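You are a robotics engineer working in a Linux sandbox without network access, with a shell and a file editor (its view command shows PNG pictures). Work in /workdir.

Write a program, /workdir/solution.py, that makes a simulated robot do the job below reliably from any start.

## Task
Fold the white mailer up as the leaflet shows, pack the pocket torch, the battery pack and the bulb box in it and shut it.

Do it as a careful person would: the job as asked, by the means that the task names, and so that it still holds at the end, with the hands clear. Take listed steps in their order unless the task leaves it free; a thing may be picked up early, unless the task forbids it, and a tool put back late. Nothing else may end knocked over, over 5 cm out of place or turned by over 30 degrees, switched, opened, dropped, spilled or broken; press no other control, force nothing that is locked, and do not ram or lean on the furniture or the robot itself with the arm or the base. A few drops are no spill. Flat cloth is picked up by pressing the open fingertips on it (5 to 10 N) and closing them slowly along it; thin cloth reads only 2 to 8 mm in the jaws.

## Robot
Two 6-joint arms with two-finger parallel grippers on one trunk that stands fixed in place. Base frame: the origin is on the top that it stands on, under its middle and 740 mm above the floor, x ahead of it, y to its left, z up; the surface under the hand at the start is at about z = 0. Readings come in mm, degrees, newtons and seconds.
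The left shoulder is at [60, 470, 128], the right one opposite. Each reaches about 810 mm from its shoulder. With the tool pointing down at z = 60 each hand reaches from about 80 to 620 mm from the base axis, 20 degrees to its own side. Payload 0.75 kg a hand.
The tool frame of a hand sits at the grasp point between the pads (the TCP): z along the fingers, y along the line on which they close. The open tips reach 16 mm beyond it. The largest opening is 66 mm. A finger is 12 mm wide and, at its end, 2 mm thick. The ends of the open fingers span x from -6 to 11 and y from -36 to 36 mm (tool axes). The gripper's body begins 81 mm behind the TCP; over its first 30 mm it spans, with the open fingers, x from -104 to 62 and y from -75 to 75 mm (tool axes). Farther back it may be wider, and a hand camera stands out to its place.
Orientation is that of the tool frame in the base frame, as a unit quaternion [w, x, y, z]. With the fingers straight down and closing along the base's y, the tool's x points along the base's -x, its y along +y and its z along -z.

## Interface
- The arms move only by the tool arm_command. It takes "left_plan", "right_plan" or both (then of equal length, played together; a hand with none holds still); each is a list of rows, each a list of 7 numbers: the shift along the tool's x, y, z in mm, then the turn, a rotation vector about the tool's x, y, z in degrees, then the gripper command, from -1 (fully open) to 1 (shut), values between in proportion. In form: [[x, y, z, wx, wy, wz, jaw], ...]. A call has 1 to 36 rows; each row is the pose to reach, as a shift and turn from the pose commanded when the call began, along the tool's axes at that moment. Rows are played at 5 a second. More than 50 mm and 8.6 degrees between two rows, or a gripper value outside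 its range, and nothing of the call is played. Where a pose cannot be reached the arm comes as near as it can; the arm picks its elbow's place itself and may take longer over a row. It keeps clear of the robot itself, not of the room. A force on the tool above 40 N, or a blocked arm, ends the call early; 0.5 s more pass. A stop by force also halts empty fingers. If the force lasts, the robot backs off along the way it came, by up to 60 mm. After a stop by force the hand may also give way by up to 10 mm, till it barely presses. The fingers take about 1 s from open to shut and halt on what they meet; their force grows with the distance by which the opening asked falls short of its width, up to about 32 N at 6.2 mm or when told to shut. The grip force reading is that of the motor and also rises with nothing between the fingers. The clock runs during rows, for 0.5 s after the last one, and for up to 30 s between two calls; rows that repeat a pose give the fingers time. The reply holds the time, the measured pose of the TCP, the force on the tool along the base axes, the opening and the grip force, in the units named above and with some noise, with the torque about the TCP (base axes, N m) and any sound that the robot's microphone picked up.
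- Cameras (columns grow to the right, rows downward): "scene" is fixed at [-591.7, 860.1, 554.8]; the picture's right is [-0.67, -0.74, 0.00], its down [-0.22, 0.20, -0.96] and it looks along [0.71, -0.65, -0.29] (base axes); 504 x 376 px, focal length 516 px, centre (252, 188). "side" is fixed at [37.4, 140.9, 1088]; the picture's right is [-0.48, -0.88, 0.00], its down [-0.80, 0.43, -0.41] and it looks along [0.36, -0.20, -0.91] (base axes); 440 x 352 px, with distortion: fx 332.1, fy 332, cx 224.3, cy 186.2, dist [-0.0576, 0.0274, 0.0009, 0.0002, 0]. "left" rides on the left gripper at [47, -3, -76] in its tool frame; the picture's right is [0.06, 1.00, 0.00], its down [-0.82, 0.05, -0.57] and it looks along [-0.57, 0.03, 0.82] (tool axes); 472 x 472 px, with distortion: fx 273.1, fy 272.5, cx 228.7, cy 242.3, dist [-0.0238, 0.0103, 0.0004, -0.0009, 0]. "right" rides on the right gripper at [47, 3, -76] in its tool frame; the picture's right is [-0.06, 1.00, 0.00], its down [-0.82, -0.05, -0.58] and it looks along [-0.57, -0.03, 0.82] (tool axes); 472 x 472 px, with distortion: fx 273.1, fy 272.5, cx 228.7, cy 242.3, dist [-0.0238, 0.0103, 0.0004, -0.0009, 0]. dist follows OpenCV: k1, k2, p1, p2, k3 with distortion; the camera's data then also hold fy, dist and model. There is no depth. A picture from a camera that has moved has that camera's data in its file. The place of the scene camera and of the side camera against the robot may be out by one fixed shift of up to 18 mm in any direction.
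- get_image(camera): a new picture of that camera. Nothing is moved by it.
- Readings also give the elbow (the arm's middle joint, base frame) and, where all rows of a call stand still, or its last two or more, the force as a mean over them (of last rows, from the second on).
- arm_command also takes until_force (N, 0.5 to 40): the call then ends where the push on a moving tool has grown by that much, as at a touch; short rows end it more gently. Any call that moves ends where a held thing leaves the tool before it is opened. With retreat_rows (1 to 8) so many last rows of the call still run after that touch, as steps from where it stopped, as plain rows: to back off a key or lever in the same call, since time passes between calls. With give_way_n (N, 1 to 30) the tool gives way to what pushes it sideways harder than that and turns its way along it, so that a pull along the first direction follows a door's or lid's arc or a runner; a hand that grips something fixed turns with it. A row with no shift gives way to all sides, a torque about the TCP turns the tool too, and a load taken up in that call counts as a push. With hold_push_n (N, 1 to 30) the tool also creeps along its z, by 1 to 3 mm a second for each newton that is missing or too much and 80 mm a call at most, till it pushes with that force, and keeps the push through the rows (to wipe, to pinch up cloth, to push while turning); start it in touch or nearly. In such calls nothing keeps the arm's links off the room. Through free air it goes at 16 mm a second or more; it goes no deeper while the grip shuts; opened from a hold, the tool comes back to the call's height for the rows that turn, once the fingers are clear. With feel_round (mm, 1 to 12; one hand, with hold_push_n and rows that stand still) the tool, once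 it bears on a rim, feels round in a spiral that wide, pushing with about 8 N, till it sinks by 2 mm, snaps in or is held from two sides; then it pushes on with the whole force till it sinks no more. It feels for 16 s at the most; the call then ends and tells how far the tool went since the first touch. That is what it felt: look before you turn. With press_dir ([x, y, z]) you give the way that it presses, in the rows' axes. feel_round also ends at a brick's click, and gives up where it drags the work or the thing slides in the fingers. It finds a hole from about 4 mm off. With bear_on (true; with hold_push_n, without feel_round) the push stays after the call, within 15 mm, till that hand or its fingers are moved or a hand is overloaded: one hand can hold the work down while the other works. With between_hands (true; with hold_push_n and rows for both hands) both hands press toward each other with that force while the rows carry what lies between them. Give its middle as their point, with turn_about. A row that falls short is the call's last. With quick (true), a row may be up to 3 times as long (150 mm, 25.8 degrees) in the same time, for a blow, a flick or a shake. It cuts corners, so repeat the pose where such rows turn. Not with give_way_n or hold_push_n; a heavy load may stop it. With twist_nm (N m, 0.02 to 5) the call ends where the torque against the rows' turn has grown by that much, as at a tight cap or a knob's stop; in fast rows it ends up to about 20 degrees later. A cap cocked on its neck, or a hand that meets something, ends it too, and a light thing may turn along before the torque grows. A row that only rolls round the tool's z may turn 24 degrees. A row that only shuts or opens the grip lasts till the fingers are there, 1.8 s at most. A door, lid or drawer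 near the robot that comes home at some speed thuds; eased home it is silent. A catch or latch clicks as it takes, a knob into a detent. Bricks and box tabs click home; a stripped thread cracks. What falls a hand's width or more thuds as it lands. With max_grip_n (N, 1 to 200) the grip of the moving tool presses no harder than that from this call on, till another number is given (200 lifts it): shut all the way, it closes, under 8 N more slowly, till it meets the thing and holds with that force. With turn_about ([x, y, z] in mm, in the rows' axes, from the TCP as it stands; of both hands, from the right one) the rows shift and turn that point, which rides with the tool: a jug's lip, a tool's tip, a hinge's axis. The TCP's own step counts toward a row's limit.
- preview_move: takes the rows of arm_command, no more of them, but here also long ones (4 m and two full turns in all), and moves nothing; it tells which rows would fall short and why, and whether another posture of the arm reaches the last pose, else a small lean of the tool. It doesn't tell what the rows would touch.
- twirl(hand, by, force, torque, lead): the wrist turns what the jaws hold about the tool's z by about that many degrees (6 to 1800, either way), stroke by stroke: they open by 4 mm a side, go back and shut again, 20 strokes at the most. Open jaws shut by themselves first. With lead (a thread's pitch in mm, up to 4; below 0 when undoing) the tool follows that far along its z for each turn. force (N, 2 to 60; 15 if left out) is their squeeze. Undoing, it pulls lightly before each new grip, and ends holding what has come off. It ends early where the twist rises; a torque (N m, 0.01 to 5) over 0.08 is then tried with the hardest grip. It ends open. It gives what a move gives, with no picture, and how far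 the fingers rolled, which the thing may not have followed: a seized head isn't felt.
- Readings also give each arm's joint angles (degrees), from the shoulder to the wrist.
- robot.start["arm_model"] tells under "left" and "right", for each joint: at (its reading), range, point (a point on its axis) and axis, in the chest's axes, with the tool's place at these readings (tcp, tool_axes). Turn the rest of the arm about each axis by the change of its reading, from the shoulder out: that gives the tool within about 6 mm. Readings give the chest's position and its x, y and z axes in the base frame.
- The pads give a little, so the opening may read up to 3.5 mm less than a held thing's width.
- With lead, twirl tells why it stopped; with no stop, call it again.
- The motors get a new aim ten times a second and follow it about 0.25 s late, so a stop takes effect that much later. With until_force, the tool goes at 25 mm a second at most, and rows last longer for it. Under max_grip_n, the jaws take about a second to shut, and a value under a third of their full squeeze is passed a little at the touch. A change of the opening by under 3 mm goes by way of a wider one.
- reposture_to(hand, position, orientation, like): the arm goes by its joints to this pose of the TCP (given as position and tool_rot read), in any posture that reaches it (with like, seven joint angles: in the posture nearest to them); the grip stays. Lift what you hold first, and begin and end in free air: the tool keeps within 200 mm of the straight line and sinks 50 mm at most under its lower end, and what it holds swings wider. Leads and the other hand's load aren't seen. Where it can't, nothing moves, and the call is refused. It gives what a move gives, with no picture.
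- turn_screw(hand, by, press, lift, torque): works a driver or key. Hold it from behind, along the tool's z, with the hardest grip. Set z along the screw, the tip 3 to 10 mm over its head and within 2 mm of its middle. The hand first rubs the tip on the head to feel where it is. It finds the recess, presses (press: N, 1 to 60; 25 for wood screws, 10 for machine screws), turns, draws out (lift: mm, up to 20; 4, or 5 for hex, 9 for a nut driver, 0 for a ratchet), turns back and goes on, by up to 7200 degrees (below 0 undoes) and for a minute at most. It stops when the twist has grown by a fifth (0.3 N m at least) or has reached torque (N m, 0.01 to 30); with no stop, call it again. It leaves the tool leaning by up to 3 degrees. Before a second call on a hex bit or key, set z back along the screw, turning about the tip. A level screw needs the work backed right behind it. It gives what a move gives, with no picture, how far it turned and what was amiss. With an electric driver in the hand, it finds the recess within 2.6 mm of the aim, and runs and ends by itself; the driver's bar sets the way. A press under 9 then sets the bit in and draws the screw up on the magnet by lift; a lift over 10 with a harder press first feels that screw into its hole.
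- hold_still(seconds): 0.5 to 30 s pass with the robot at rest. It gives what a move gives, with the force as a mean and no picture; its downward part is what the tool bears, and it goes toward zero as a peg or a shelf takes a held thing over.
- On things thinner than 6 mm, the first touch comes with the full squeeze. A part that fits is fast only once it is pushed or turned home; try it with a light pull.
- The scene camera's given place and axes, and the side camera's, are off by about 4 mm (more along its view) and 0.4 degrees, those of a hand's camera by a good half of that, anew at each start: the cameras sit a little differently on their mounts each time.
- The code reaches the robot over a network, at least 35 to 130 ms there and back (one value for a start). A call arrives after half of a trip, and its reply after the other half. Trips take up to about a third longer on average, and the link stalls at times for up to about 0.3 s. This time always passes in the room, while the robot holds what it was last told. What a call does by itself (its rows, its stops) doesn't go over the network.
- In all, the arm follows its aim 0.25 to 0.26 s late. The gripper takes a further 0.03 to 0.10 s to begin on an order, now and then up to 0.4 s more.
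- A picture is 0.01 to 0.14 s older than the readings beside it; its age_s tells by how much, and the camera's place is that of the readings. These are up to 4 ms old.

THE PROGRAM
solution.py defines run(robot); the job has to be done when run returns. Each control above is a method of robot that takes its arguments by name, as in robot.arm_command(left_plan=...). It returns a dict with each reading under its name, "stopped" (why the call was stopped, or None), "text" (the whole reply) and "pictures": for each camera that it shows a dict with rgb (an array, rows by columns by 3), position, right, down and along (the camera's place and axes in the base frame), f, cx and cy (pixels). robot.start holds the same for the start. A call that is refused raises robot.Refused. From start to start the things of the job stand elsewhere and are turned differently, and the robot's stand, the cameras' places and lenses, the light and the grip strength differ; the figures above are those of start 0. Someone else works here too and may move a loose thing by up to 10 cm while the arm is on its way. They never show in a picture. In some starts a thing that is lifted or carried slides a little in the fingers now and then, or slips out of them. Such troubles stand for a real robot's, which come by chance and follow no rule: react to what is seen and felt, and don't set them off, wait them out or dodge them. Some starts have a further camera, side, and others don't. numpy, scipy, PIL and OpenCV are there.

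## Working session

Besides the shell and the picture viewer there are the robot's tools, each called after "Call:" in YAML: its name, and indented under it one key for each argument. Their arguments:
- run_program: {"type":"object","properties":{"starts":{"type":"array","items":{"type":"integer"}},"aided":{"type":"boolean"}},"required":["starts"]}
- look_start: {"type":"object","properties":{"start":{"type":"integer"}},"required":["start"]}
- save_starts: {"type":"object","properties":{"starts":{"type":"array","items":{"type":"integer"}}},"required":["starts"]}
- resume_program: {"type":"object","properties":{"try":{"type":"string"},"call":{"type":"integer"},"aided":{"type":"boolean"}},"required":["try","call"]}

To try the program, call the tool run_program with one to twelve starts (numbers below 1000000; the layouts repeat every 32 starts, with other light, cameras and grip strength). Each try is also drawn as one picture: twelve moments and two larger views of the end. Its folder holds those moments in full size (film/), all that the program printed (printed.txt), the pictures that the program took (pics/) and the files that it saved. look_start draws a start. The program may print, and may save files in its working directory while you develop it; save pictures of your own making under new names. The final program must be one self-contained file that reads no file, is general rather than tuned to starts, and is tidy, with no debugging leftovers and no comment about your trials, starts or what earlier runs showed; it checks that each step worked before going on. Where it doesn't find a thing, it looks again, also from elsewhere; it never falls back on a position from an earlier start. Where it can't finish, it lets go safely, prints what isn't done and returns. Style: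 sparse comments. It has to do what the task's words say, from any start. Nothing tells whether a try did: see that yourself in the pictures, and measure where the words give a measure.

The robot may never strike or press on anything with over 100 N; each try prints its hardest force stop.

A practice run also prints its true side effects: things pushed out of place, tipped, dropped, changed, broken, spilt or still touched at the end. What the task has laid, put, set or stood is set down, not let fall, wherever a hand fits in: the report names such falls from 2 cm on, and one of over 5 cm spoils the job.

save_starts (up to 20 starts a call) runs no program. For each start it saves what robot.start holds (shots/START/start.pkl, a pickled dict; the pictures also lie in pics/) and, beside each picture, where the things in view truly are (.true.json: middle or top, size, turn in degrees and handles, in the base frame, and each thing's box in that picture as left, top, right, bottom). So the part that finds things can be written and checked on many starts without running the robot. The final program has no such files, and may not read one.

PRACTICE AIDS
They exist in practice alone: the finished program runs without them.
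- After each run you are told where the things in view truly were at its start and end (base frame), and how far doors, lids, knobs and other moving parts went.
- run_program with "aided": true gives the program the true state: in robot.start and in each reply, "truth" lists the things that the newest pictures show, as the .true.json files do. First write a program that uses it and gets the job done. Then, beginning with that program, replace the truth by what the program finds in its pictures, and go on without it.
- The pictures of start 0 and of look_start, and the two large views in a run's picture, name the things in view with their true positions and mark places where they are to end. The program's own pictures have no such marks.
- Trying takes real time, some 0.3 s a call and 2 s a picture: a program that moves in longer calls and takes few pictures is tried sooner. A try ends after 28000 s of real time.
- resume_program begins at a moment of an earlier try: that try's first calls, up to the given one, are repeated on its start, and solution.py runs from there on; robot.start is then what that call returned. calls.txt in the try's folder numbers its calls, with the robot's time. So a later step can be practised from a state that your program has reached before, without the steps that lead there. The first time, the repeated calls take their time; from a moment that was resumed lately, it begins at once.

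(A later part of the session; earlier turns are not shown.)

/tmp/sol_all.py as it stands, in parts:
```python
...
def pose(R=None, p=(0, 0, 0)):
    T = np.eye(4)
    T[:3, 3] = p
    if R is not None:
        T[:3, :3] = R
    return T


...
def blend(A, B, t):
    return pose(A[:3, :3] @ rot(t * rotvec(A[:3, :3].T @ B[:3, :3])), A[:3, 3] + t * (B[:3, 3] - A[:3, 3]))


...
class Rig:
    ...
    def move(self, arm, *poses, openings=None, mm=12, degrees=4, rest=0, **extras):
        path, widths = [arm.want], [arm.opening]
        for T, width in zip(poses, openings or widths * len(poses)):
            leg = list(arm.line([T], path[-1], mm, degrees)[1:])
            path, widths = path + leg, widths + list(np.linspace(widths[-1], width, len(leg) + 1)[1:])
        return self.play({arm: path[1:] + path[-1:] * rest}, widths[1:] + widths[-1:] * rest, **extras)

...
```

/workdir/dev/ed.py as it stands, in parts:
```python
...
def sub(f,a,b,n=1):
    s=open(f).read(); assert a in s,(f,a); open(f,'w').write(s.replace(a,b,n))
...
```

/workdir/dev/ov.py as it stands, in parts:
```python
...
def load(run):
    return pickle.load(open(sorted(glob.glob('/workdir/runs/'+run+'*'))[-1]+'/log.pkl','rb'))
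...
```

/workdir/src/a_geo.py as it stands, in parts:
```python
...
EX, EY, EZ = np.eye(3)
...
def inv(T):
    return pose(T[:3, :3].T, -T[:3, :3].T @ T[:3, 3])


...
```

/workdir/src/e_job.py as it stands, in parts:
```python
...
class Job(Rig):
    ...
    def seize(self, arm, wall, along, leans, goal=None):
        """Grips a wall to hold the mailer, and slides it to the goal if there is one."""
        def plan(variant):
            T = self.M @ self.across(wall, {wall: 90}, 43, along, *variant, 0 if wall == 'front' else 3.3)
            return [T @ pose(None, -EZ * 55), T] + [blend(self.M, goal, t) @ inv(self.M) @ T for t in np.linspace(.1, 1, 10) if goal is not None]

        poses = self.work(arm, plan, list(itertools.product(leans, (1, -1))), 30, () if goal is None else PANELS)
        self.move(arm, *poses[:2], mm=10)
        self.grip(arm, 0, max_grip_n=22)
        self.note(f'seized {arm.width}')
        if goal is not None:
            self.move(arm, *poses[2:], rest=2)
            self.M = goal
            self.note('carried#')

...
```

```bash
cd /workdir; for f in dev/hx.py dev/x1.py dev/x2.py dev/x3.py dev/fk.py dev/ed.py dev/sheet.py dev/ov.py dev/build.py dev/sol.py dev/ta.py dev/lg.py mk.sh; do echo "### $f"; cat $f; done; nproc; free -g
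```

```text
### dev/hx.py
from sol import *
import pickle,glob,time,os
np.set_printoptions(suppress=True,precision=1,linewidth=250)
NM={'front wall':'front','back wall':'back','lid':'lid','tuck flap':'tuck'}
for a,t in (('left','-'),('right','+')):
    NM.update({f'{a} back ear':'back ear'+t,f'{a} front ear':'front ear'+t,f'{a} lid wing':'wing'+t,f'{a} outer wall':'outer'+t,f'{a} wall top':'rim'+t,f'{a} inner wall':'inner'+t})
def SH(n): return n.replace('back ear','be').replace('front ear','fe').replace('outer','o').replace('inner','i').replace('rim','r').replace('wing','w')
def S(v): return '('+','.join(str(int(round(x))) for x in v)+')'
def out(*a):
    with open('dbg.txt','a') as f: print(*a,file=f)
def truth(r,name='white mailer'):
    t=[t for t in r.get('truth',[]) if t['name']==name]; return t[0] if t else None
def tangles(r): return {NM[t['name'][13:]]:t['now'] for t in r.get('truth',[]) if t['name'][13:] in NM}
def tpose(r,name='white mailer'):
    m=truth(r,name); return planar(*m['centre'][:2],m['yaw']) if m else None
class Dev(Job):
    def __init__(s,robot):
        s.log=[]; s.n=0; s.ta={}; s.shown={}; s.last=None; s.tag=''; super().__init__(robot)
    def call(s,name,**k):
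        r=super().call(name,**k); s.n+=1; s.ta.update(tangles(r))
        if 'hand' in k: s.last=k['hand']
        for h in ('left','right'):
            if h+'_plan' in k: s.last=h
        s.log.append(dict(n=s.n,name=name,args=k if name!='arm_command' else None,r=r,M=s.M,ang=dict(s.angles),ta=dict(s.ta),tag=s.tag,arms={a.name:dict(q=a.q,want=a.want,off=a.offset,X=a.mount,X0=a.given_mount,T=a.at,width=a.width) for a in s.arms}))
        t=r.get('text','')
        snd=[l for l in t.split('\n') if any(w in l for w in ('sound','heard','click','thud','short by','out of reach'))]
        if r.get('stopped') or snd: out(f'  {s.n} !!',r.get('stopped') or '',*[l[:150] for l in snd])
        return r
    def note(s,what):
        s.tag=what.strip('#')
        if what.endswith('#'): s.call('get_image',camera=getattr(s,'cam','scene'))
        r=s.log[-1]['r'] if s.log else {}; o=f'{s.n:3d} {s.tag}:'
        if getattr(s,'quiet',None) and what.startswith(s.quiet): return
        for k,v in sorted(s.ta.items()):
            if abs(v-s.shown.get(k,0))>1.5: o+=f' {SH(k)}={v:.0f}'; s.shown[k]=v
        m=truth(r)
        if m and s.M is not None: o+=f" M{S([*apply(inv(s.M),m['centre'])[:2],wrap(m['yaw']-yaw_of(s.M))])}"+(f" t{m['tilt']}" if m['tilt'] else '')
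        if s.last and s.M is not None and not what.startswith(('look','work','view','cal')):
            a=getattr(s,s.last); I=inv(s.M); o+=f' {a.name[0]}{S(apply(I@a.at,[4,0,16]))} e{S(I[:3,:3]@(a.at-a.goal)[:3,3])} F{S(I[:3,:3]@a.force)}'
        out(o)
    def mark(s,name):
        robot,log=s.robot,s.log; s.robot=None; s.log=[]; pickle.dump(s,open(f'mark_{name}.pkl','wb')); s.robot,s.log=robot,log; out('MARK',name,s.n,'clock',[e['r']['clock'] for e in log if 'clock' in e['r']][-1:])
    def choose(s,arm,options,around=None,fingers=None,limit=60,costs=None):
        s.cost=99
        try: return super().choose(arm,options,around,fingers,limit,costs)
        finally:
            if s.cost>float(os.environ.get('WHY',999)):
                m=s.other(arm); A=np.r_[s.fixtures,m.spheres(m.q,'all') if around is None else around]; I=inv(s.M); rows=[]
                for k,poses in enumerate(options):
                    for q in arm.postures(poses[0])[0]:
                        try: p=arm.line(poses,q-arm.offset,25,8)
                        except Trouble as e: rows.append((999,f'      {k} {e} q{S(q)}')); continue
                        c=s.clearance(arm,p,A,fingers); i=c.argmin(); P=arm.spheres(p[i],fingers); D=cdist(P[:,:3],A[:,:3])-P[:,3:]-A[:,3]; a,b=np.unravel_index(D.argmin(),D.shape)
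                        f=np.abs(np.diff(p,axis=0)).max(); ro=min(map(arm.room,p)); q5=np.abs(p[:,4]).min()
                        rows.append((max(0,f-14)+max(0,10-ro)+max(0,14-q5)+1.5*max(0,20-c.min()),f'      {k} fast {f:.0f} room {ro:.0f} q5 {q5:.0f} clear {c.min():.0f} at {i}/{len(p)} sph{a} {D.min():.0f} vs {S(apply(I,A[b,:3]))} q{S(p[0])}'))
                for r in sorted(rows)[:int(os.environ.get('TOP',3))]: out(r[1])
    def sync(s): s.angles.update(s.ta)
    def save(s): pickle.dump(s.log,open('log.pkl','wb'))
def restore(robot,run,name):
    j=pickle.load(open(glob.glob(f'/workdir/runs/{run}*/mark_{name}.pkl')[0],'rb')); j.robot=robot; j.clicks=0
    j.call('hold_still',seconds=.5)
    for a in j.arms: a.sent=None; a.press=getattr(a,'press',0)
    return j
### dev/x1.py
from hx import *
def run(robot):
    j=Dev(robot); L,R=j.arms
    try:
        j.M=tpose(robot.start); j.calibrate([R,L])
        j.slide(planar(240,-170,yaw_of(j.M)),{R:(0,0)}); j.survey(R)
        j.turn(planar(215,-125,0)); j.park(L); j.survey(R); j.mark('placed')
        j.fold_back(); j.park(L); j.survey(R,{'back':10,'lid':15}); j.mark('back')
    finally: j.save()
### dev/x2.py
from hx import *
def run(robot):
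    j=restore(robot,'034','ears'); L,R=j.arms
    try:
        j.upright(R,-1); j.survey(R,{'back':5}); j.fold_side(R,-1)
        if j.clicks<2 and j.ta: return
        j.release(L); j.park(L); j.survey(R); j.seize(R,'outer-',15,(15,30)); j.survey(L)
        j.fold_side(L,1)
        if j.clicks<2 and j.ta: return
        j.park(L); j.release(R); j.angles.update(back=89,front=89); j.survey(R)
        j.seize(R,'outer-',18,(15,30),planar(310,0,90)); j.survey(L,{'lid':10,'tuck':10})
        j.fold_wing(L,1); j.park(L); j.release(R); j.park(R)
        j.survey(L,{'lid':10,'wing+':10}); j.seize(L,'outer+',-18,(-15,-30)); j.survey(R,{'lid':10}); j.fold_wing(R,-1); j.release(L); j.park(L)
        j.survey(R,{'lid':10,'wing-':10,'tuck':10}); j.mark('wings')
        j.shut(R,-1); j.park(L); j.park(R); j.survey(R,{'lid':10}); j.call('hold_still',seconds=10); j.note('end#')
    finally: j.save()
### dev/x3.py
from hx import *
def run(robot):
    j=restore(robot,'019','placed'); L,R=j.arms; j.quiet=('work','look')
    try:
        j.park(R)
        for press,g in ((8,3),(8,5)):
          for tilt in (2.8,2.3,1.8,1.3,.8):
            def plan(finger):
                H = j.M @ crease('tuck', j.angles)
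                return [H @ tool(aim(180, t, 90 * finger), [-4, 0, z], w, finger) for t, z, w in track]
            track = [(tilt, 25, 66), (tilt, .5, 66), (tilt, .5, 63),(tilt, .5, 60)] + [(-a, .5, 60) for a in (0,3,6,10)]
            poses = j.work(L, plan, (1, -1), 66)
            def rep():
                r=j.log[-1]['r']; return f" | w{L.width} g{r['left_gripper_force']} F{S(L.force[1:])} {np.ravel([apply(inv(j.M)@L.at,[4,s*L.width/2,16])[1:] for s in (1,-1)])} M{apply(inv(j.M),truth(r)['centre'])[1]:.0f}"
            j.move(L, *poses[:2], mm=6); j.bear(press,L); o=rep()
            j.follow({L: poses[2:4]+poses[3:4]*3}, openings=[45]*5,max_grip_n=g); o+=rep()
            j.follow({L: poses[4:]}, openings=[45]*4); w=L.width; j.picture(L); out(press,g,tilt,o,'w',w,'tuck',j.ta['tuck'])
            j.follow({L: [poses[4]]*3}, openings=[66]*3); j.let_go(L); j.look(L,slide=(12,12,4),reaches=(30,20,12,6,4,3))
    finally: j.save()
### dev/fk.py
import sys,importlib,json
from hx import *
import hx
class Fake:
    class Refused(Exception): pass
    def __init__(s,n):
        s.start=pickle.load(open(f'/workdir/shots/{n}/start.pkl','rb')); s.start['truth']=json.load(open(f'/workdir/shots/{n}/pics/000_side.true.json'))['things']; s.t=0
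def call(s,name,**k):
    f=s.robot; s.n+=1
    if name=='arm_command': f.t+=.6+.2*len(k.get('left_plan',k.get('right_plan')))
    if name=='reposture_to': f.t+=2
    for h in ('left','right'):
        if h+'_plan' in k or k.get('hand')==h: s.last=h
    for a in s.arms: a.q=a.want
    if s.last:
        a=getattr(s,s.last); m=s.other(a); c=s.clearance(a,[a.q],m.spheres(m.q,'all'),None)[0]
        if c<0: print('   close',s.n,a.name,round(c))
    r=dict(text='',stopped=None,clock=f.t); s.log.append(dict(r=r)); return r
if __name__=='__main__':
    os.chdir('/tmp'); Dev.call=call; hx.out=print
    def look(s,*a,**k): s.n+=1
    Dev.look=look; Dev.measure=lambda s,a,n,g:s.angles.update({n:g[-1]}) or g[-1]; Dev.calibrate=lambda s,a:[s.park(x) for x in a]; Dev.save=Dev.sync=lambda s:None; Dev.quiet=tuple(sys.argv[3].split(',')) if len(sys.argv)>3 else None
    f=Fake(int(sys.argv[2])); t=time.time(); importlib.import_module(sys.argv[1]).run(f); print('time',round(f.t),'cpu',round(time.time()-t))
### dev/ed.py
D='/workdir/src/d_arm.py'; J='/workdir/src/e_job.py'; C='/workdir/src/c_see.py'; B='/workdir/src/b_model.py'; A='/workdir/src/a_geo.py'
def sub(f,a,b,n=1):
    s=open(f).read(); assert a in s,(f,a); open(f,'w').write(s.replace(a,b,n))
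def span(f,a,b,new):
    s=open(f).read(); i=s.index(a); k=s.index(b,i+1) if b else len(s); open(f,'w').write(s[:i]+new+s[k:])
### dev/sheet.py
import sys
from hx import *
cv2.imwrite('/workdir/pics/a.png',np.zeros((8,8,3),np.uint8))
run=sorted(glob.glob('/workdir/runs/'+sys.argv[1]+'*'))[-1]; L=pickle.load(open(run+'/log.pkl','rb'))
E=[e for e in L if e['name']=='get_image']
sel=eval('E'+sys.argv[2]) if sys.argv[2][0]=='[' else [e for e in E if str(e['n']) in sys.argv[2].split(',')]
w=int(sys.argv[3]) if len(sys.argv)>3 else 400; nc=int(sys.argv[4]) if len(sys.argv)>4 else 4
ims=[]
for e in sel:
    name=e['args']['camera']; cam=e['r']['pictures'][name]; im=cam['rgb']
    if name in('left','right'): im=im[::-1,::-1]
    elif e['M'] is not None:
        c=apply(inv(camera_pose(cam)),apply(e['M'],[0,20,60])); u=project(cam,c); r=int(cam['f']*float(os.environ.get('R',240))/c[2]); im=cv2.getRectSubPix(np.ascontiguousarray(im),(2*r,2*r),tuple(map(float,u)))
    im=cv2.resize(im,(w,w),interpolation=cv2.INTER_CUBIC); cv2.putText(im,f"{e['n']} {name[:2]} {e['tag']}",(4,16),0,.5,(255,0,0),1); ims.append(im)
while len(ims)%nc: ims.append(ims[0]*0)
cv2.imwrite('/workdir/pics/a.png',np.vstack([np.hstack(ims[i:i+nc]) for i in range(0,len(ims),nc)])[...,::-1])
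### dev/ov.py
import sys
from hx import *
ST=pickle.load(open('/workdir/shots/2/start.pkl','rb')); ARMS={h:Arm(ST,h) for h in ('left','right')}
def load(run):
    return pickle.load(open(sorted(glob.glob('/workdir/runs/'+run+'*'))[-1]+'/log.pkl','rb'))
def getview(e):
    name=e['args']['camera']; cam=e['r']['pictures'][name]
    if name not in e['arms']: return View(cam,camera_pose(cam))
    a=e['arms'][name]; return View(cam,a['T']@a['X'])
def true_state(e):
    m=truth(e['r']); return (tpose(e['r']) if m else e['M']),{**e['ang'],**e['ta']}
def draw(v,fit,w=500,txt=''):
    k=w/v.cam['rgb'].shape[1]; im=cv2.resize(v.cam['rgb'],None,fx=k,fy=k,interpolation=cv2.INTER_CUBIC); C=fit.camera
    im[cv2.resize(v.robot,im.shape[1::-1])>0]//=np.array([1,2,1],np.uint8)
    i,kind,n,target,clear=v.edges(C,fit.angles,3); uv=project(v.cam,apply(inv(C),folded(fit.angles,EDGE_PANEL[i],EDGE_AT[i]))); d=np.abs((uv*n).sum(1)-target)
    for u,c,x,kk,nn in zip(uv,clear,d,kind,n):
        if kk or (c and x<1.6): cv2.circle(im,tuple(int(16*((t+.5)*k-.5)) for t in u+nn*[-3,2,0][kk]),22,[(0,255,255),(0,255,0),(255,255,0)][kk] if c and x<1.6 else (255,0,0) if c else (0,0,255),-1,cv2.LINE_AA,4)
    im=np.ascontiguousarray(im[::-1,::-1]); cv2.putText(im,txt,(4,16),0,.5,(255,0,255),1); return im
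def show(ims,nc):
    while len(ims)%nc: ims.append(ims[0]*0)
    cv2.imwrite('/workdir/pics/a.png',np.vstack([np.hstack(ims[i:i+nc]) for i in range(0,len(ims),nc)])[...,::-1])
if __name__=='__main__':
    L=load(sys.argv[1]); ims=[]
    for e in L:
        if str(e['n']) in sys.argv[2].split(','):
            v=getview(e); M,ang=true_state(e); f=Fit(v,M,ang,slide=(3,3,1),reaches=(6,4,3)); d=inv(M)@f.M
            t=f"{e['n']} {f.matched} {f.share:.2f} {S([*d[:2,3],yaw_of(d)])}"; print(t); ims.append(draw(v,f,int(sys.argv[3]),t))
    show(ims,int(sys.argv[4]))
### dev/build.py
import glob
def source(): return ''.join(open(f).read() for f in sorted(glob.glob('/workdir/src/?_*.py')))
if __name__=='__main__': open('/workdir/solution.py','w').write(source())
### dev/sol.py
from build import source
open('/tmp/sol_all.py','w').write(source()); exec(compile(source(),'/tmp/sol_all.py','exec'))
### dev/ta.py
import sys
from hx import *
run=sorted(glob.glob('/workdir/runs/'+sys.argv[1]+'*'))[-1]; L=pickle.load(open(run+'/log.pkl','rb'))
for e in L:
    if int(sys.argv[2])<=e['n']<=int(sys.argv[3]):
        r=e['r']; I=inv(e['M'])
        print(e['n'],e['name'][:3],r.get('clock'),' '.join(f'{SH(k)}={v:.0f}' for k,v in sorted(tangles(r).items()) if abs(v)>1),*[f"{h[0]}{S(apply(I@a['T'],[4,0,16]))} w{a['width']:.0f} F{S(I[:3,:3]@r[h+'_ft_force'])}" for h,a in e['arms'].items() if h+'_ft_force' in r])
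### dev/lg.py
import sys
from hx import *
run=sorted(glob.glob('/workdir/runs/'+sys.argv[1]+'*'))[-1]; L=pickle.load(open(run+'/log.pkl','rb'))
for e in L:
    r=e['r']
    if not int(sys.argv[2])<=e['n']<=int(sys.argv[3]) or 'left_position' not in r: continue
    I=inv(e['M']); o=f"{e['n']} {e['name'][:3]} {e['tag'][:12]}"
    for h,a in e['arms'].items():
        if len(sys.argv)>4 and h[0]!=sys.argv[4]: continue
        o+=f" | {h[0]} {apply(I@a['T'],[4,0,16])} F{S(I[:3,:3]@r[h+'_ft_force'])} q{S(a['q'])} dq{a['want']-a['q']} w{a['width']:.0f}"
    m=truth(r); print(o,S(apply(I,m['centre'])) if m else '',r['stopped'] or '')
### mk.sh
#!/bin/bash
cat > /workdir/solution.py <<EOF
import sys; sys.path.insert(0,'/workdir/dev'); sys.dont_write_bytecode=True
from $1 import run
EOF
2
               total        used        free      shared  buff/cache   available
Mem:               3           0           3           0           0           3
Swap:              0           0           0
```

View /workdir/start0/pics/000_scene.png

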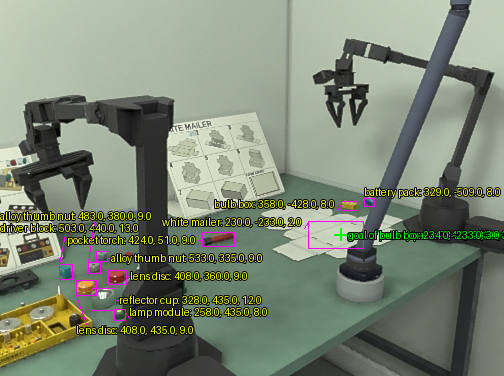

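```bash
cd /workdir/dev; sed -i "s/if j.clicks<2 and j.ta: return/if j.clicks<2 and not hasattr(robot,'t'): return/" x2.py; WHY=22 TOP=1 python3 fk.py x2 2 'look' 2>&1 | cut -c1-170 | tail -70
```

```text
216 work (np.int64(75), 1) cost 2:
220 upright: r(-100,44,119) e(0,0,0) F(-2,3,0)
222 upright done: r(-168,42,137) e(0,0,0) F(-2,3,0)
      0 fast 5 room 46 q5 45 clear 4 at 18/31 sph2 4 vs (-84,-30,60) q(37,3,125,2,50,34)
226 work 1 cost 27:
233 prised 66.2: r(-183,-15,19) e(0,0,0) F(-2,3,0)
235 work (0, 90, 0) cost 18:
244 rim: r(-89,-20,34) e(0,0,0) F(-2,3,0)
245 rolled: r(-75,-20,18) e(0,0,0) F(-2,3,0)
248 turn 66.2: r(-85,-20,14) e(0,0,0) F(-2,3,0)
252 turn 66.2: r(-85,-20,14) e(0,0,0) F(-2,3,0)
256 turn 66.2: r(-85,-20,14) e(0,0,0) F(-2,3,0)
260 turn 66.2: r(-85,-20,14) e(0,0,0) F(-2,3,0)
263 side done: r(-85,-20,105) e(0,0,0) F(-2,3,0)
271 work (15, 1) cost 2:
276 seized 66.2: r(-85,-15,44) e(0,0,0) F(-2,3,0)
      1 fast 5 room 22 q5 54 clear 3 at 18/31 sph0 3 vs (84,-24,60) q(55,23,96,0,58,47)
279 work -1 cost 28:
286 prised 2.3: l(183,-15,18) e(0,0,0) F(1,0,5)
288 work (0, -90, 0) cost 16:
297 rim: l(89,-20,34) e(0,0,0) F(1,0,5)
298 rolled: l(75,-20,18) e(0,0,0) F(1,0,5)
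301 turn 2.3: l(85,-20,14) e(0,0,0) F(1,0,5)
305 turn 2.3: l(85,-20,14) e(0,0,0) F(1,0,5)
309 turn 2.3: l(85,-20,14) e(0,0,0) F(1,0,5)
313 turn 2.3: l(85,-20,14) e(0,0,0) F(1,0,5)
316 side done: l(85,-20,105) e(0,0,0) F(1,0,5)
322 work (30, 1) cost 1:
327 seized 66.2: r(-85,-18,45) e(0,0,0) F(-2,3,0)
329 carried: r(-85,-18,44) e(0,0,0) F(-2,3,0)
332 work (0, 90, np.int64(15)) cost 7:
337 wing over: l(34,49,118) e(0,0,0) F(1,0,5)
341 wing done: l(125,63,133) e(0,0,0) F(1,0,5)
Traceback (most recent call last):
  File "/workdir/dev/fk.py", line 23, in <module>
    f=Fake(int(sys.argv[2])); t=time.time(); importlib.import_module(sys.argv[1]).run(f); print('time',round(f.t),'cpu',round(time.time()-t))
                                             ~~~~~~~~~~~~~~~~~~~~~~~~~~~~~~~~~~~~~~~~^^^
  File "/workdir/dev/x2.py", line 12, in run
    j.fold_wing(L,1); j.park(L); j.release(R); j.park(R)
                                 ~~~~~~~~~^^^
  File "/tmp/sol_all.py", line 933, in release
    self.move(arm, arm.goal @ pose(None, -EZ * 60), arm.goal @ pose(None, -EZ * 90), mm=20)
    ~~~~~~~~~^^^^^^^^^^^^^^^^^^^^^^^^^^^^^^^^^^^^^^^^^^^^^^^^^^^^^^^^^^^^^^^^^^^^^^^^^^^^^^
  File "/tmp/sol_all.py", line 651, in move
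    leg = list(arm.line([T], path[-1], mm, degrees)[1:])
               ~~~~~~~~^^^^^^^^^^^^^^^^^^^^^^^^^^^^
  File "/tmp/sol_all.py", line 456, in line
    path.append(self.solve(blend(A, B, (i + 1) / n), path[-1]))
                ~~~~~~~~~~^^^^^^^^^^^^^^^^^^^^^^^^^^^^^^^^^^^^
  File "/tmp/sol_all.py", line 448, in solve
    raise Trouble(f'the {self.name} hand cannot reach {np.round(T[:3, 3])}')
sol.Trouble: the right hand cannot reach [384. -85. 134.]
```

```bash
cd /workdir/dev; python3 - <<'E'
from ed import *
sub(J,"""            return [T @ pose(None, -EZ * 55), T] + [blend(self.M, goal, t) @ inv(self.M) @ T for t in np.linspace(.1, 1, 10) if goal is not None]
""","""            way = [T] + [blend(self.M, goal, t) @ inv(self.M) @ T for t in np.linspace(.1, 1, 10) if goal is not None]
            return [T @ pose(None, -EZ * 55), *way, way[-1] @ pose(None, -EZ * 60)]
""")
sub(J,"self.move(arm, *poses[2:], rest=2)\n            self.M = goal","self.move(arm, *poses[2:-1], rest=2)\n            self.M = goal")
sub(J,"self.move(arm, arm.goal @ pose(None, -EZ * 60), arm.goal @ pose(None, -EZ * 90), mm=20)","self.move(arm, arm.goal @ pose(None, -EZ * 58), mm=20)")
E
WHY=22 TOP=1 python3 fk.py x2 2 'look,turn' 2>&1 | cut -c1-170 | tail -40
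```

```text
271 work (15, 1) cost 2:
276 seized 66.2: r(-85,-15,44) e(0,0,0) F(-2,3,0)
      1 fast 5 room 22 q5 54 clear 3 at 18/31 sph0 3 vs (84,-24,60) q(55,23,96,0,58,47)
279 work -1 cost 28:
286 prised 2.3: l(183,-15,18) e(0,0,0) F(1,0,5)
288 work (0, -90, 0) cost 16:
297 rim: l(89,-20,34) e(0,0,0) F(1,0,5)
298 rolled: l(75,-20,18) e(0,0,0) F(1,0,5)
316 side done: l(85,-20,105) e(0,0,0) F(1,0,5)
322 work (30, 1) cost 1:
327 seized 66.2: r(-85,-18,45) e(0,0,0) F(-2,3,0)
329 carried: r(-85,-18,44) e(0,0,0) F(-2,3,0)
332 work (0, 90, np.int64(15)) cost 7:
337 wing over: l(34,49,118) e(0,0,0) F(1,0,5)
341 wing done: l(125,63,133) e(0,0,0) F(1,0,5)
348 work (-30, 1) cost 4:
354 seized 2.3: l(85,-18,45) e(0,0,0) F(1,0,5)
      0 the right hand cannot reach [ 225. -148.  118.] q(67,-12,164,10,-47,175)
Traceback (most recent call last):
  File "/workdir/dev/fk.py", line 23, in <module>
    f=Fake(int(sys.argv[2])); t=time.time(); importlib.import_module(sys.argv[1]).run(f); print('time',round(f.t),'cpu',round(time.time()-t))
                                             ~~~~~~~~~~~~~~~~~~~~~~~~~~~~~~~~~~~~~~~~^^^
  File "/workdir/dev/x2.py", line 13, in run
    j.survey(L,{'lid':10,'wing+':10}); j.seize(L,'outer+',-18,(-15,-30)); j.survey(R,{'lid':10}); j.fold_wing(R,-1); j.release(L); j.park(L)
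                                                                                                  ~~~~~~~~~~~^^^^^^
  File "/tmp/sol_all.py", line 1009, in fold_wing
    poses, openings = self.sweep(arm, track, [name], leans=side * np.array([15, 30, 42])), [abs(row[3]) for row in track]
                      ~~~~~~~~~~^^^^^^^^^^^^^^^^^^^^^^^^^^^^^^^^^^^^^^^^^^^^^^^^^^^^^^^^^
  File "/tmp/sol_all.py", line 858, in sweep
    return self.work(arm, plan, list(itertools.product(turns, rolls, leans)), abs(track[0][3]), moving, holder)
           ~~~~~~~~~^^^^^^^^^^^^^^^^^^^^^^^^^^^^^^^^^^^^^^^^^^^^^^^^^^^^^^^^^^^^^^^^^^^^^^^^^^^^^^^^^^^^^^^^^^^
  File "/tmp/sol_all.py", line 808, in work
    k, path = self.choose(arm, [plan(v) for v in variants], around, fingers)
              ~~~~~~~~~~~^^^^^^^^^^^^^^^^^^^^^^^^^^^^^^^^^^^^^^^^^^^^^^^^^^^
  File "/workdir/dev/hx.py", line 45, in choose
    try: return super().choose(arm,options,around,fingers,limit,costs)
                ~~~~~~~~~~~~~~^^^^^^^^^^^^^^^^^^^^^^^^^^^^^^^^^^^^^^^^
  File "/tmp/sol_all.py", line 552, in choose
    raise Trouble(f'the {arm.name} hand has no way to work at {np.round(options[0][-1][:3, 3])}')
sol.Trouble: the right hand has no way to work at [259. -50. 118.]
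```

```bash
cd /workdir/dev; WHY=6 TOP=14 python3 fk.py x2 2 'look,turn' 2>&1 | cut -c1-170 | awk '/carried/,0' | head -50; python3 -c "
import pickle
s=pickle.load(open('/workdir/shots/2/start.pkl','rb')); print(s['arm_model']['left']['range'])"
```

```text
329 carried: r(-85,-18,44) e(0,0,0) F(-2,3,0)
      12 fast 0 room 33 q5 54 clear 31 at 0/3 sph12 31 vs (-37,-81,146) q(44,19,85,40,54,142)
      12 fast 0 room 35 q5 56 clear 31 at 1/3 sph12 31 vs (-37,-81,146) q(44,19,85,-140,-56,-38)
      13 fast 0 room 24 q5 81 clear 26 at 1/3 sph12 26 vs (-37,-81,146) q(38,32,71,-124,-81,-85)
      13 fast 0 room 38 q5 79 clear 26 at 1/3 sph12 26 vs (-37,-81,146) q(38,32,71,56,79,95)
      136 fast 0 room 16 q5 30 clear 29 at 1/3 sph14 29 vs (12,54,174) q(87,6,114,-68,30,-159)
      136 fast 0 room 63 q5 33 clear 29 at 0/3 sph14 29 vs (12,54,174) q(87,6,114,112,-33,21)
      18 fast 0 room 26 q5 98 clear 30 at 1/3 sph4 30 vs (30,36,222) q(49,44,40,5,98,-113)
      19 fast 0 room 13 q5 63 clear 30 at 0/3 sph4 30 vs (66,36,210) q(44,26,74,22,63,-162)
      19 fast 0 room 17 q5 65 clear 30 at 0/3 sph4 30 vs (66,36,210) q(44,26,74,-158,-65,18)
      20 fast 0 room 40 q5 65 clear 35 at 0/3 sph8 35 vs (-37,-81,146) q(36,28,82,-126,-65,-46)
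      20 fast 0 room 41 q5 63 clear 35 at 0/3 sph8 35 vs (-37,-81,146) q(36,28,82,54,63,134)
      21 fast 0 room 14 q5 91 clear 35 at 1/3 sph12 35 vs (-37,-81,146) q(32,42,66,-113,-91,-88)
      21 fast 0 room 28 q5 88 clear 35 at 1/3 sph12 35 vs (-37,-81,146) q(32,42,66,67,88,92)
      38 fast 0 room 25 q5 80 clear 24 at 1/3 sph10 24 vs (66,36,210) q(36,24,87,-118,-80,-117)
      0 fast 12 room 14 q5 40 clear 37 at 16/17 sph4 37 vs (72,42,204) q(68,-14,164,8,-45,-11)
      1 fast 32 room 23 q5 13 clear 24 at 16/17 sph3 24 vs (72,42,204) q(67,-23,155,24,-14,-28)
      2 fast 35 room 31 q5 6 clear 14 at 16/17 sph3 14 vs (72,42,204) q(66,-23,147,-26,9,22)
      4 fast 156 room 3 q5 12 clear 10 at 16/17 sph5 10 vs (72,42,204) q(67,-23,157,21,-16,155)
      5 fast 144 room 3 q5 7 clear -1 at 16/17 sph5 -1 vs (72,42,204) q(66,-24,148,150,-10,26)
      0 the left hand cannot reach [226. 146. 125.] q(67,-15,163,-170,44,174)
      1 the left hand cannot reach [247. 131. 129.] q(66,-24,155,-154,13,157)
      2 the left hand cannot reach [249. 129. 131.] q(65,-24,146,156,-10,-152)
      3 the left hand cannot reach [217. 163. 118.] q(67,-12,164,-170,47,-5)
      3 the left hand cannot reach [253. 129. 118.] q(67,-12,164,10,-47,175)
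      4 the left hand cannot reach [245. 135. 122.] q(66,-23,156,-157,14,-20)
      5 the left hand cannot reach [254. 128. 125.] q(66,-24,148,-28,9,-148)
332 work (0, 90, np.int64(15)) cost 7:
337 wing over: l(34,49,118) e(0,0,0) F(1,0,5)
341 wing done: l(125,63,133) e(0,0,0) F(1,0,5)
      12 fast 0 room 33 q5 54 clear 21 at 0/3 sph11 21 vs (54,36,222) q(44,19,85,40,54,142)
      12 fast 0 room 35 q5 56 clear 21 at 1/3 sph11 21 vs (54,36,222) q(44,19,85,-140,-56,-38)
      13 fast 0 room 24 q5 81 clear 34 at 1/3 sph10 34 vs (60,36,216) q(38,32,71,-124,-81,-85)
      13 fast 0 room 38 q5 79 clear 34 at 1/3 sph10 34 vs (60,36,216) q(38,32,71,56,79,95)
      18 fast 0 room 26 q5 98 clear 30 at 1/3 sph4 30 vs (30,36,222) q(49,44,40,5,98,-113)
      19 fast 0 room 13 q5 63 clear 30 at 0/3 sph4 30 vs (66,36,210) q(44,26,74,22,63,-162)
      19 fast 0 room 17 q5 65 clear 30 at 0/3 sph4 30 vs (66,36,210) q(44,26,74,-158,-65,18)
      20 fast 0 room 40 q5 65 clear 58 at 0/3 sph10 58 vs (78,0,138) q(36,28,82,-126,-65,-46)
      20 fast 0 room 41 q5 63 clear 58 at 0/3 sph10 58 vs (78,0,138) q(36,28,82,54,63,134)
      21 fast 0 room 14 q5 91 clear 49 at 1/3 sph9 49 vs (78,0,138) q(32,42,66,-113,-91,-88)
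      21 fast 0 room 28 q5 88 clear 49 at 1/3 sph9 49 vs (78,0,138) q(32,42,66,67,88,92)
      44 fast 0 room 33 q5 30 clear 26 at 1/3 sph10 26 vs (78,6,144) q(41,6,114,63,30,142)
      44 fast 0 room 58 q5 32 clear 26 at 1/3 sph10 26 vs (78,6,144) q(41,6,114,-117,-32,-38)
      47 fast 0 room 19 q5 107 clear 20 at 0/3 sph8 20 vs (78,0,138) q(32,43,65,60,107,24)
348 work (-30, 1) cost 4:
354 seized 2.3: l(85,-18,45) e(0,0,0) F(1,0,5)
      133 fast 0 room 20 q5 106 clear 35 at 0/3 sph12 35 vs (-72,42,198) q(38,41,55,53,106,42)
      134 fast 0 room 25 q5 80 clear 26 at 0/3 sph13 26 vs (-66,36,210) q(35,24,86,-116,-80,-114)
      134 fast 0 room 46 q5 79 clear 26 at 0/3 sph13 26 vs (-66,36,210) q(35,24,86,64,79,66)
      136 fast 0 room 30 q5 31 clear 36 at 0/3 sph4 36 vs (-132,54,132) q(40,6,114,66,31,145)
[[-175.0, 175.0], [-104.0, 70.0], [0.0, 0.0], [2.0, 178.0], [-175.0, 175.0], [-105.0, 126.0], [-175.0, 175.0]]
```

```bash
cd /workdir/dev; sed -i "s/planar(310,0,90)/planar(310,-20,90)/; s/j.seize(L,'outer+',-18,(-15,-30))/j.seize(L,'outer+',-18,(-15,-30),planar(310,45,90))/" x2.py;  WHY=22 TOP=2 python3 fk.py x2 2 'look,turn' 2>&1 | cut -c1-170 | awk '/carried/,0' | head -50
```

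```text
329 carried: r(-85,-18,44) e(0,0,0) F(-2,3,0)
332 work (0, 90, np.int64(15)) cost 7:
337 wing over: l(34,49,118) e(0,0,0) F(1,0,5)
341 wing done: l(125,63,133) e(0,0,0) F(1,0,5)
348 work (-30, -1) cost 2:
354 seized 2.3: l(85,-18,45) e(0,0,0) F(1,0,5)
356 carried: l(85,-18,45) e(0,0,0) F(1,0,5)
359 work (0, -90, np.int64(-15)) cost 7:
364 wing over: r(-34,49,118) e(0,0,0) F(-2,3,0)
368 wing done: r(-125,63,133) e(0,0,0) F(-2,3,0)
MARK wings 376 clock [264.40000000000015]
376 work (0, -90, np.int64(30)) cost 4:
382 shut 1 w66.2: r(0,59,201) e(0,0,0) F(-2,3,0)
384 shut 2 w66.2: r(0,53,198) e(0,0,0) F(-2,3,0)
386 shut 3 w66.2: r(0,40,189) e(0,0,0) F(-2,3,0)
388 shut 4 w66.2: r(0,26,172) e(0,0,0) F(-2,3,0)
390 shut 5 w66.2: r(0,17,151) e(0,0,0) F(-2,3,0)
392 shut 6 w66.2: r(0,13,134) e(0,0,0) F(-2,3,0)
394 shut 7 w66.2: r(0,2,126) e(0,0,0) F(-2,3,0)
396 shut 8 w66.2: r(0,-8,116) e(0,0,0) F(-2,3,0)
398 shut 9 w66.2: r(0,-16,105) e(0,0,0) F(-2,3,0)
400 shut 10 w66.2: r(0,-21,95) e(0,0,0) F(-2,3,0)
402 shut 11 w66.2: r(0,-25,84) e(0,0,0) F(-2,3,0)
404 shut 12 w66.2: r(0,-33,79) e(0,0,0) F(-2,3,0)
406 shut 13 w66.2: r(0,-38,73) e(0,0,0) F(-2,3,0)
408 shut 14 w66.2: r(0,-41,66) e(0,0,0) F(-2,3,0)
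410 shut 15 w66.2: r(0,-43,61) e(0,0,0) F(-2,3,0)
412 shut 16 w66.2: r(0,-44,57) e(0,0,0) F(-2,3,0)
414 pressed: r(0,-44,57) e(0,0,0) F(-2,3,0)
416 shut done: r(0,-44,102) e(0,0,0) F(-2,3,0)
423 end: r(-79,47,161) e(0,0,0) F(-2,3,0)
time 297 cpu 5
```

Call:
resume_program:
  try: "034_start2"
  call: 215
  aided: true

```text
start 2: the program ran to its end; ended at 711 s after 219 calls; force stops 0; side effects: none; picture: runs/040_start2/film.png
truly, at the start (base frame, mm): white mailer middle [247.0, -228.0, 2.0], turned -22.0 degrees; pocket torch middle [390.0, 185.0, 9.0], turned -54.0 degrees; white mailer inside top [249.0, -225.0, 3.0], turned -22.0 degrees; battery pack middle [231.0, -447.0, 8.0], turned 1.0 degrees; bulb box middle [353.0, -453.0, 8.0], turned 112.0 degrees; white mailer tuck flap middle [340.0, -2.0, 2.0], turned to -0.0 degrees (shut 90.0, open 0.0); white mailer lid middle [311.0, -74.0, 2.0], turned to -0.0 degrees (shut 90.0, open 0.0); white mailer left lid wing middle [218.0, -36.0, 2.0], turned to 0.0 degrees (shut 90.0, open 0.0); white mailer back wall middle [279.0, -150.0, 2.0], turned to -0.0 degrees (shut 90.0, open 0.0); white mailer left back ear middle [179.0, -111.0, 2.0], turned to 0.0 degrees (shut 90.0, open 0.0); white mailer right lid wing middle [403.0, -112.0, 2.0], turned to 0.0 degrees (shut 90.0, open 0.0); white mailer right front ear middle [316.0, -346.0, 2.0], turned to -0.0 degrees (shut 90.0, open 0.0); white mailer right back ear middle [379.0, -193.0, 2.0], turned to 0.0 degrees (shut 90.0, open 0.0); white mailer right inner wall middle [422.0, -300.0, 2.0], turned to 0.0 degrees (shut 90.0, open 0.0); white mailer right wall top middle [391.0, -287.0, 2.0], turned to 0.0 degrees (shut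 90.0, open 0.0); white mailer right outer wall middle [358.0, -274.0, 2.0], turned to -0.0 degrees (shut 90.0, open 0.0)
truly, at the end (base frame, mm): white mailer middle [317.0, 40.0, 2.0], turned 88.0 degrees; pocket torch middle [390.0, 185.0, 9.0], turned -54.0 degrees; white mailer inside top [313.0, 40.0, 3.0], turned 88.0 degrees; battery pack middle [231.0, -447.0, 8.0], turned 1.0 degrees; bulb box middle [353.0, -453.0, 8.0], turned 112.0 degrees; white mailer left lid wing middle [298.0, -60.0, 101.0], turned to -9.2 degrees (shut 90.0, open 0.0); white mailer lid middle [304.0, 40.0, 98.0], turned to 47.8 degrees (shut 90.0, open 0.0); white mailer left wall top middle [314.0, -46.0, 65.0], turned to 90.4 degrees (shut 90.0, open 0.0); white mailer tuck flap middle [368.0, 38.0, 121.0], turned to 61.8 degrees (shut 90.0, open 0.0); white mailer left inner wall middle [314.0, -42.0, 34.0], turned to 88.9 degrees (shut 90.0, open 0.0); white mailer left outer wall middle [314.0, -49.0, 33.0], turned to 89.6 degrees (shut 90.0, open 0.0); white mailer back wall middle [265.0, 41.0, 33.0], turned to 91.2 degrees (shut 90.0, open 0.0); white mailer left front ear middle [343.0, -46.0, 32.0], turned to 89.5 degrees (shut 90.0, open 0.0); white mailer right lid wing middle [321.0, 114.0, 81.0], turned to 94.8 degrees (shut 90.0, open 0.0); reflector cup middle [328.0, 360.0, 12.0], turned -90.0 degrees; reflector cup middle [328.0, 435.0, 12.0], turned -90.0 degrees
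truly, parts that move: white mailer tuck flap turns from 90 (shut) to 0 (open) degrees: -0 at the start, -0 to 113.8 on the way, 61.8 at the end; white mailer lid turns from 90 (shut) to 0 (open) degrees: -0 at the start, -3.4 to 85.6 on the way, 47.8 at the end; white mailer left lid wing turns from 90 (shut) to 0 (open) degrees: 0 at the start, -28.1 to 10 on the way, -9.2 at the end; white mailer back wall turns from 90 (shut) to 0 (open) degrees: -0 at the start, -0 to 92.6 on the way, 91.2 at the end; white mailer left back ear turns from 90 (shut) to 0 (open) degrees: 0 at the start, 0 to 90 on the way, 89.5 at the end; white mailer right lid wing turns from 90 (shut) to 0 (open) degrees: 0 at the start, 0 to 165.5 on the way, 94.8 at the end; white mailer right front ear turns from 90 (shut) to 0 (open) degrees: -0 at the start, -0 to 90 on the way, 89.5 at the end; white mailer right back ear turns from 90 (shut) to 0 (open) degrees: 0 at the start, 0 to 90 on the way, 89.5 at the end
```

```bash
cd /workdir; cat runs/040*/dbg.txt | cut -c1-150; R=170 python3 dev/sheet.py 040 '[-28:]' 215 7
```

```text
216 work (np.int64(75), 1) cost 2: front=90 M(1,0,1)
219 look 254 0.70 : M(3,2,1)
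220 upright: back=93 M(3,2,1) r(-99,44,118) e(1,0,-1) F(-1,4,1)
222 upright done: back=89 M(3,2,1) r(-167,41,138) e(1,-1,0) F(0,-3,-2)
226 look 241 0.82 back~90: M(2,0,1)
226 work 1 cost 27: M(2,0,1)
230 look 65 0.76 : M(2,0,1)
234 prised 62.3: fe+=72 i-=35 r-=2 M(2,0,1) r(-184,-15,22) e(-1,-1,3) F(-6,4,16)
237 look 74 0.74 inner-~15 [28 40]: i-=14 r-=-0 M(2,-1,1)
237 work (0, 90, 0) cost 18: M(2,-1,1)
241 look 86 0.54 : M(2,-2,1)
246 rim: be-=90 i-=27 o-=90 r-=92 M(3,-4,1) r(-90,-22,35) e(0,-2,2) F(0,-1,5)
247 rolled: i-=54 r-=98 M(3,-4,1) r(-74,-23,20) e(1,-3,2) F(-4,2,4)
250 turn 23.7: i-=70 r-=92 M(3,-3,1) r(-78,-22,22) e(7,-2,8) F(-3,4,7)
254 turn 9.3: back=87 fe+=70 i-=109 r-=71 M(1,-3,1) r(-86,-21,19) e(-1,-1,5) F(-8,5,8)
  256 !!  heard: click, click
258 turn 9.1: i-=97 r-=83 M(1,-2,1) r(-87,-20,15) e(-1,0,1) F(-7,5,1)
261 side done: M(1,-2,1) r(-85,-21,105) e(1,-1,0) F(1,0,-3)
269 look 210 0.51 : fe+=67 M(4,-5,3)
269 work (15, 1) cost 2: M(4,-5,3)
273 look 46 0.70 : M(1,-4,0)
275 seized 8.9: M(2,-4,0) r(-85,-15,44) e(0,0,-1) F(-1,0,3)
278 look 197 0.61 : M(1,2,-1)
278 work -1 cost 28: M(1,2,-1)
283 look 68 0.76 : M(1,3,-1)
287 prised 60.9: fe+=80 i+=34 r+=2 M(0,2,-1) l(185,-15,22) e(1,0,4) F(12,5,13)
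290 look 75 0.76 inner+~13 [28 39]: fe+=84 i+=14 r+=-0 M(1,0,0)
290 work (0, -90, 0) cost 17: M(1,0,0)
295 look 93 0.64 : M(3,1,0)
300 rim: be+=90 fe+=90 i+=27 o+=90 r+=87 M(0,0,-1) l(87,-22,39) e(-2,-2,5) F(4,2,4)
301 rolled: i+=54 r+=98 M(0,0,-1) l(75,-21,23) e(0,-1,5) F(7,3,3)
304 turn 23.2: i+=70 r+=92 M(2,0,-1) l(79,-18,24) e(-6,2,10) F(8,4,5)
308 turn 18.5: i+=94 r+=75 M(4,1,-1) l(84,-17,20) e(-1,3,5) F(12,5,3)
312 turn 9.4: i+=101 r+=80 M(2,0,-1) l(87,-18,16) e(2,1,1) F(14,5,1)
  313 !!  heard: click, click
315 side done: M(2,0,-1) l(86,-19,101) e(1,1,-4) F(-1,0,-3)
321 look 142 0.65 : i-=96 M(1,-1,1)
321 work (30, 1) cost 2: M(1,-1,1)
327 look 46 0.64 : M(1,-1,0)
329 seized 8.6: M(2,-1,0) r(-85,-17,44) e(0,1,0) F(4,-5,0)
331 carried: M(1,-2,0) r(-86,-18,45) e(-1,0,0) F(-6,6,0)
334 look 119 0.60 lid~-5 tuck~21: M(2,-1,0)
334 work (0, 90, np.int64(15)) cost 7: M(2,-1,0)
341 look 58 0.70 : M(-2,0,-1)
342 wing over: lid=-3 w+=166 M(-3,-1,-1) l(38,48,117) e(4,-6,-1) F(4,2,2)
346 wing done: back=91 lid=-1 w+=95 M(-2,1,-1) l(125,69,133) e(0,0,1) F(-5,-2,-3)
353 look 157 0.77 lid~1 wing+~97: M(3,-3,0)
353 work (-15, 1) cost 1: M(3,-3,0)
359 look 75 0.60 : M(2,-4,0)
361 seized 8.6: back=87 tuck=79 M(0,0,-2) t11 l(83,-17,49) e(-1,1,4) F(0,-1,6)
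363 carried: M(-5,-2,0) t11 l(79,-16,49) e(-6,2,5) F(-7,-5,5)
366 look 118 0.52 lid~1: M(-4,-3,0) t11
366 work (0, -90, np.int64(-15)) cost 7: M(-4,-3,0) t11
372 look 36 0.38 : M(-3,-3,0) t11
373 wing over: lid=11 tuck=64 w-=9 M(8,-10,0) t9 r(-37,47,114) e(-3,-2,-3) F(-6,3,2)
377 wing done: back=90 w-=6 M(5,-7,0) t9 r(-125,63,132) e(0,0,-1) F(4,-3,-3)
385 look 131 0.61 lid~4 wing-~90 tuck~21: i+=98 lid=2 tuck=46 M(3,-4,0)
MARK wings 385 clock [659.1]
385 work (0, -90, np.int64(30)) cost 4: M(3,-4,0)
391 look 60 0.88 : M(-1,-1,0)
393 shut 1 w0.0: M(-1,-1,0) r(1,59,201) e(1,0,0) F(-7,2,-2)
395 shut 2 w12.9: M(-1,-1,0) r(0,52,197) e(0,-1,-1) F(2,-1,3)
397 shut 3 w25.6: M(-1,-1,0) r(0,40,191) e(0,-1,2) F(0,1,2)
399 shut 4 w38.3: lid=6 tuck=61 M(-1,-2,0) r(1,26,176) e(1,0,4) F(-1,1,3)
401 shut 5 w45.5: lid=12 tuck=78 M(0,-3,0) r(2,13,158) e(1,-4,7) F(-1,0,4)
403 shut 6 w44.3: lid=16 tuck=95 M(0,-3,0) r(2,8,146) e(2,-5,12) F(-5,3,4)
405 shut 7 w42.1: lid=22 tuck=107 M(0,-3,0) r(3,0,135) e(2,-1,9) F(-6,4,2)
407 shut 8 w41.5: lid=31 tuck=110 M(1,-5,0) r(4,-11,126) e(4,-3,10) F(1,1,3)
409 shut 9 w40.8: i-=93 lid=40 r-=86 w-=1 M(1,-4,0) r(4,-19,115) e(3,-2,10) F(-5,5,2)
411 shut 10 w41.4: i-=91 lid=48 r-=88 tuck=114 w-=-3 M(1,-4,0) r(3,-24,105) e(3,-3,10) F(-3,4,3)
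413 shut 11 w42.7: lid=58 tuck=110 w-=-10 M(-1,1,0) r(2,-27,94) e(2,-2,10) F(-3,3,4)
415 shut 12 w63.2: tuck=93 M(-1,5,0) r(1,-32,87) e(1,1,8) F(-8,7,3)
417 shut 13 w62.7: lid=68 tuck=78 w-=-17 M(-1,4,0) r(2,-39,80) e(2,-1,6) F(9,-7,3)
419 shut 14 w62.7: lid=76 r-=90 tuck=65 w-=-23 M(-1,4,0) r(3,-41,72) e(3,0,6) F(7,-6,2)
421 shut 15 w62.7: i-=89 lid=84 tuck=63 w-=-27 M(-1,4,0) r(3,-44,67) e(2,0,6) F(6,-5,3)
423 shut 16 w62.6: tuck=59 M(-1,3,0) r(3,-44,66) e(2,0,9) F(-3,1,6)
425 pressed: lid=86 tuck=49 M(0,3,0) r(3,-44,64) e(3,-1,7) F(2,-3,13)
427 shut done: lid=61 tuck=62 w-=-13 M(-3,4,0) r(1,-42,100) e(1,1,-2) F(0,-1,-3)
432 look 131 0.46 lid~91: lid=48 w-=-9 M(-10,-1,-1)
434 end: M(-10,-1,-1) r(-77,46,162) e(2,0,1) F(0,0,1)
```

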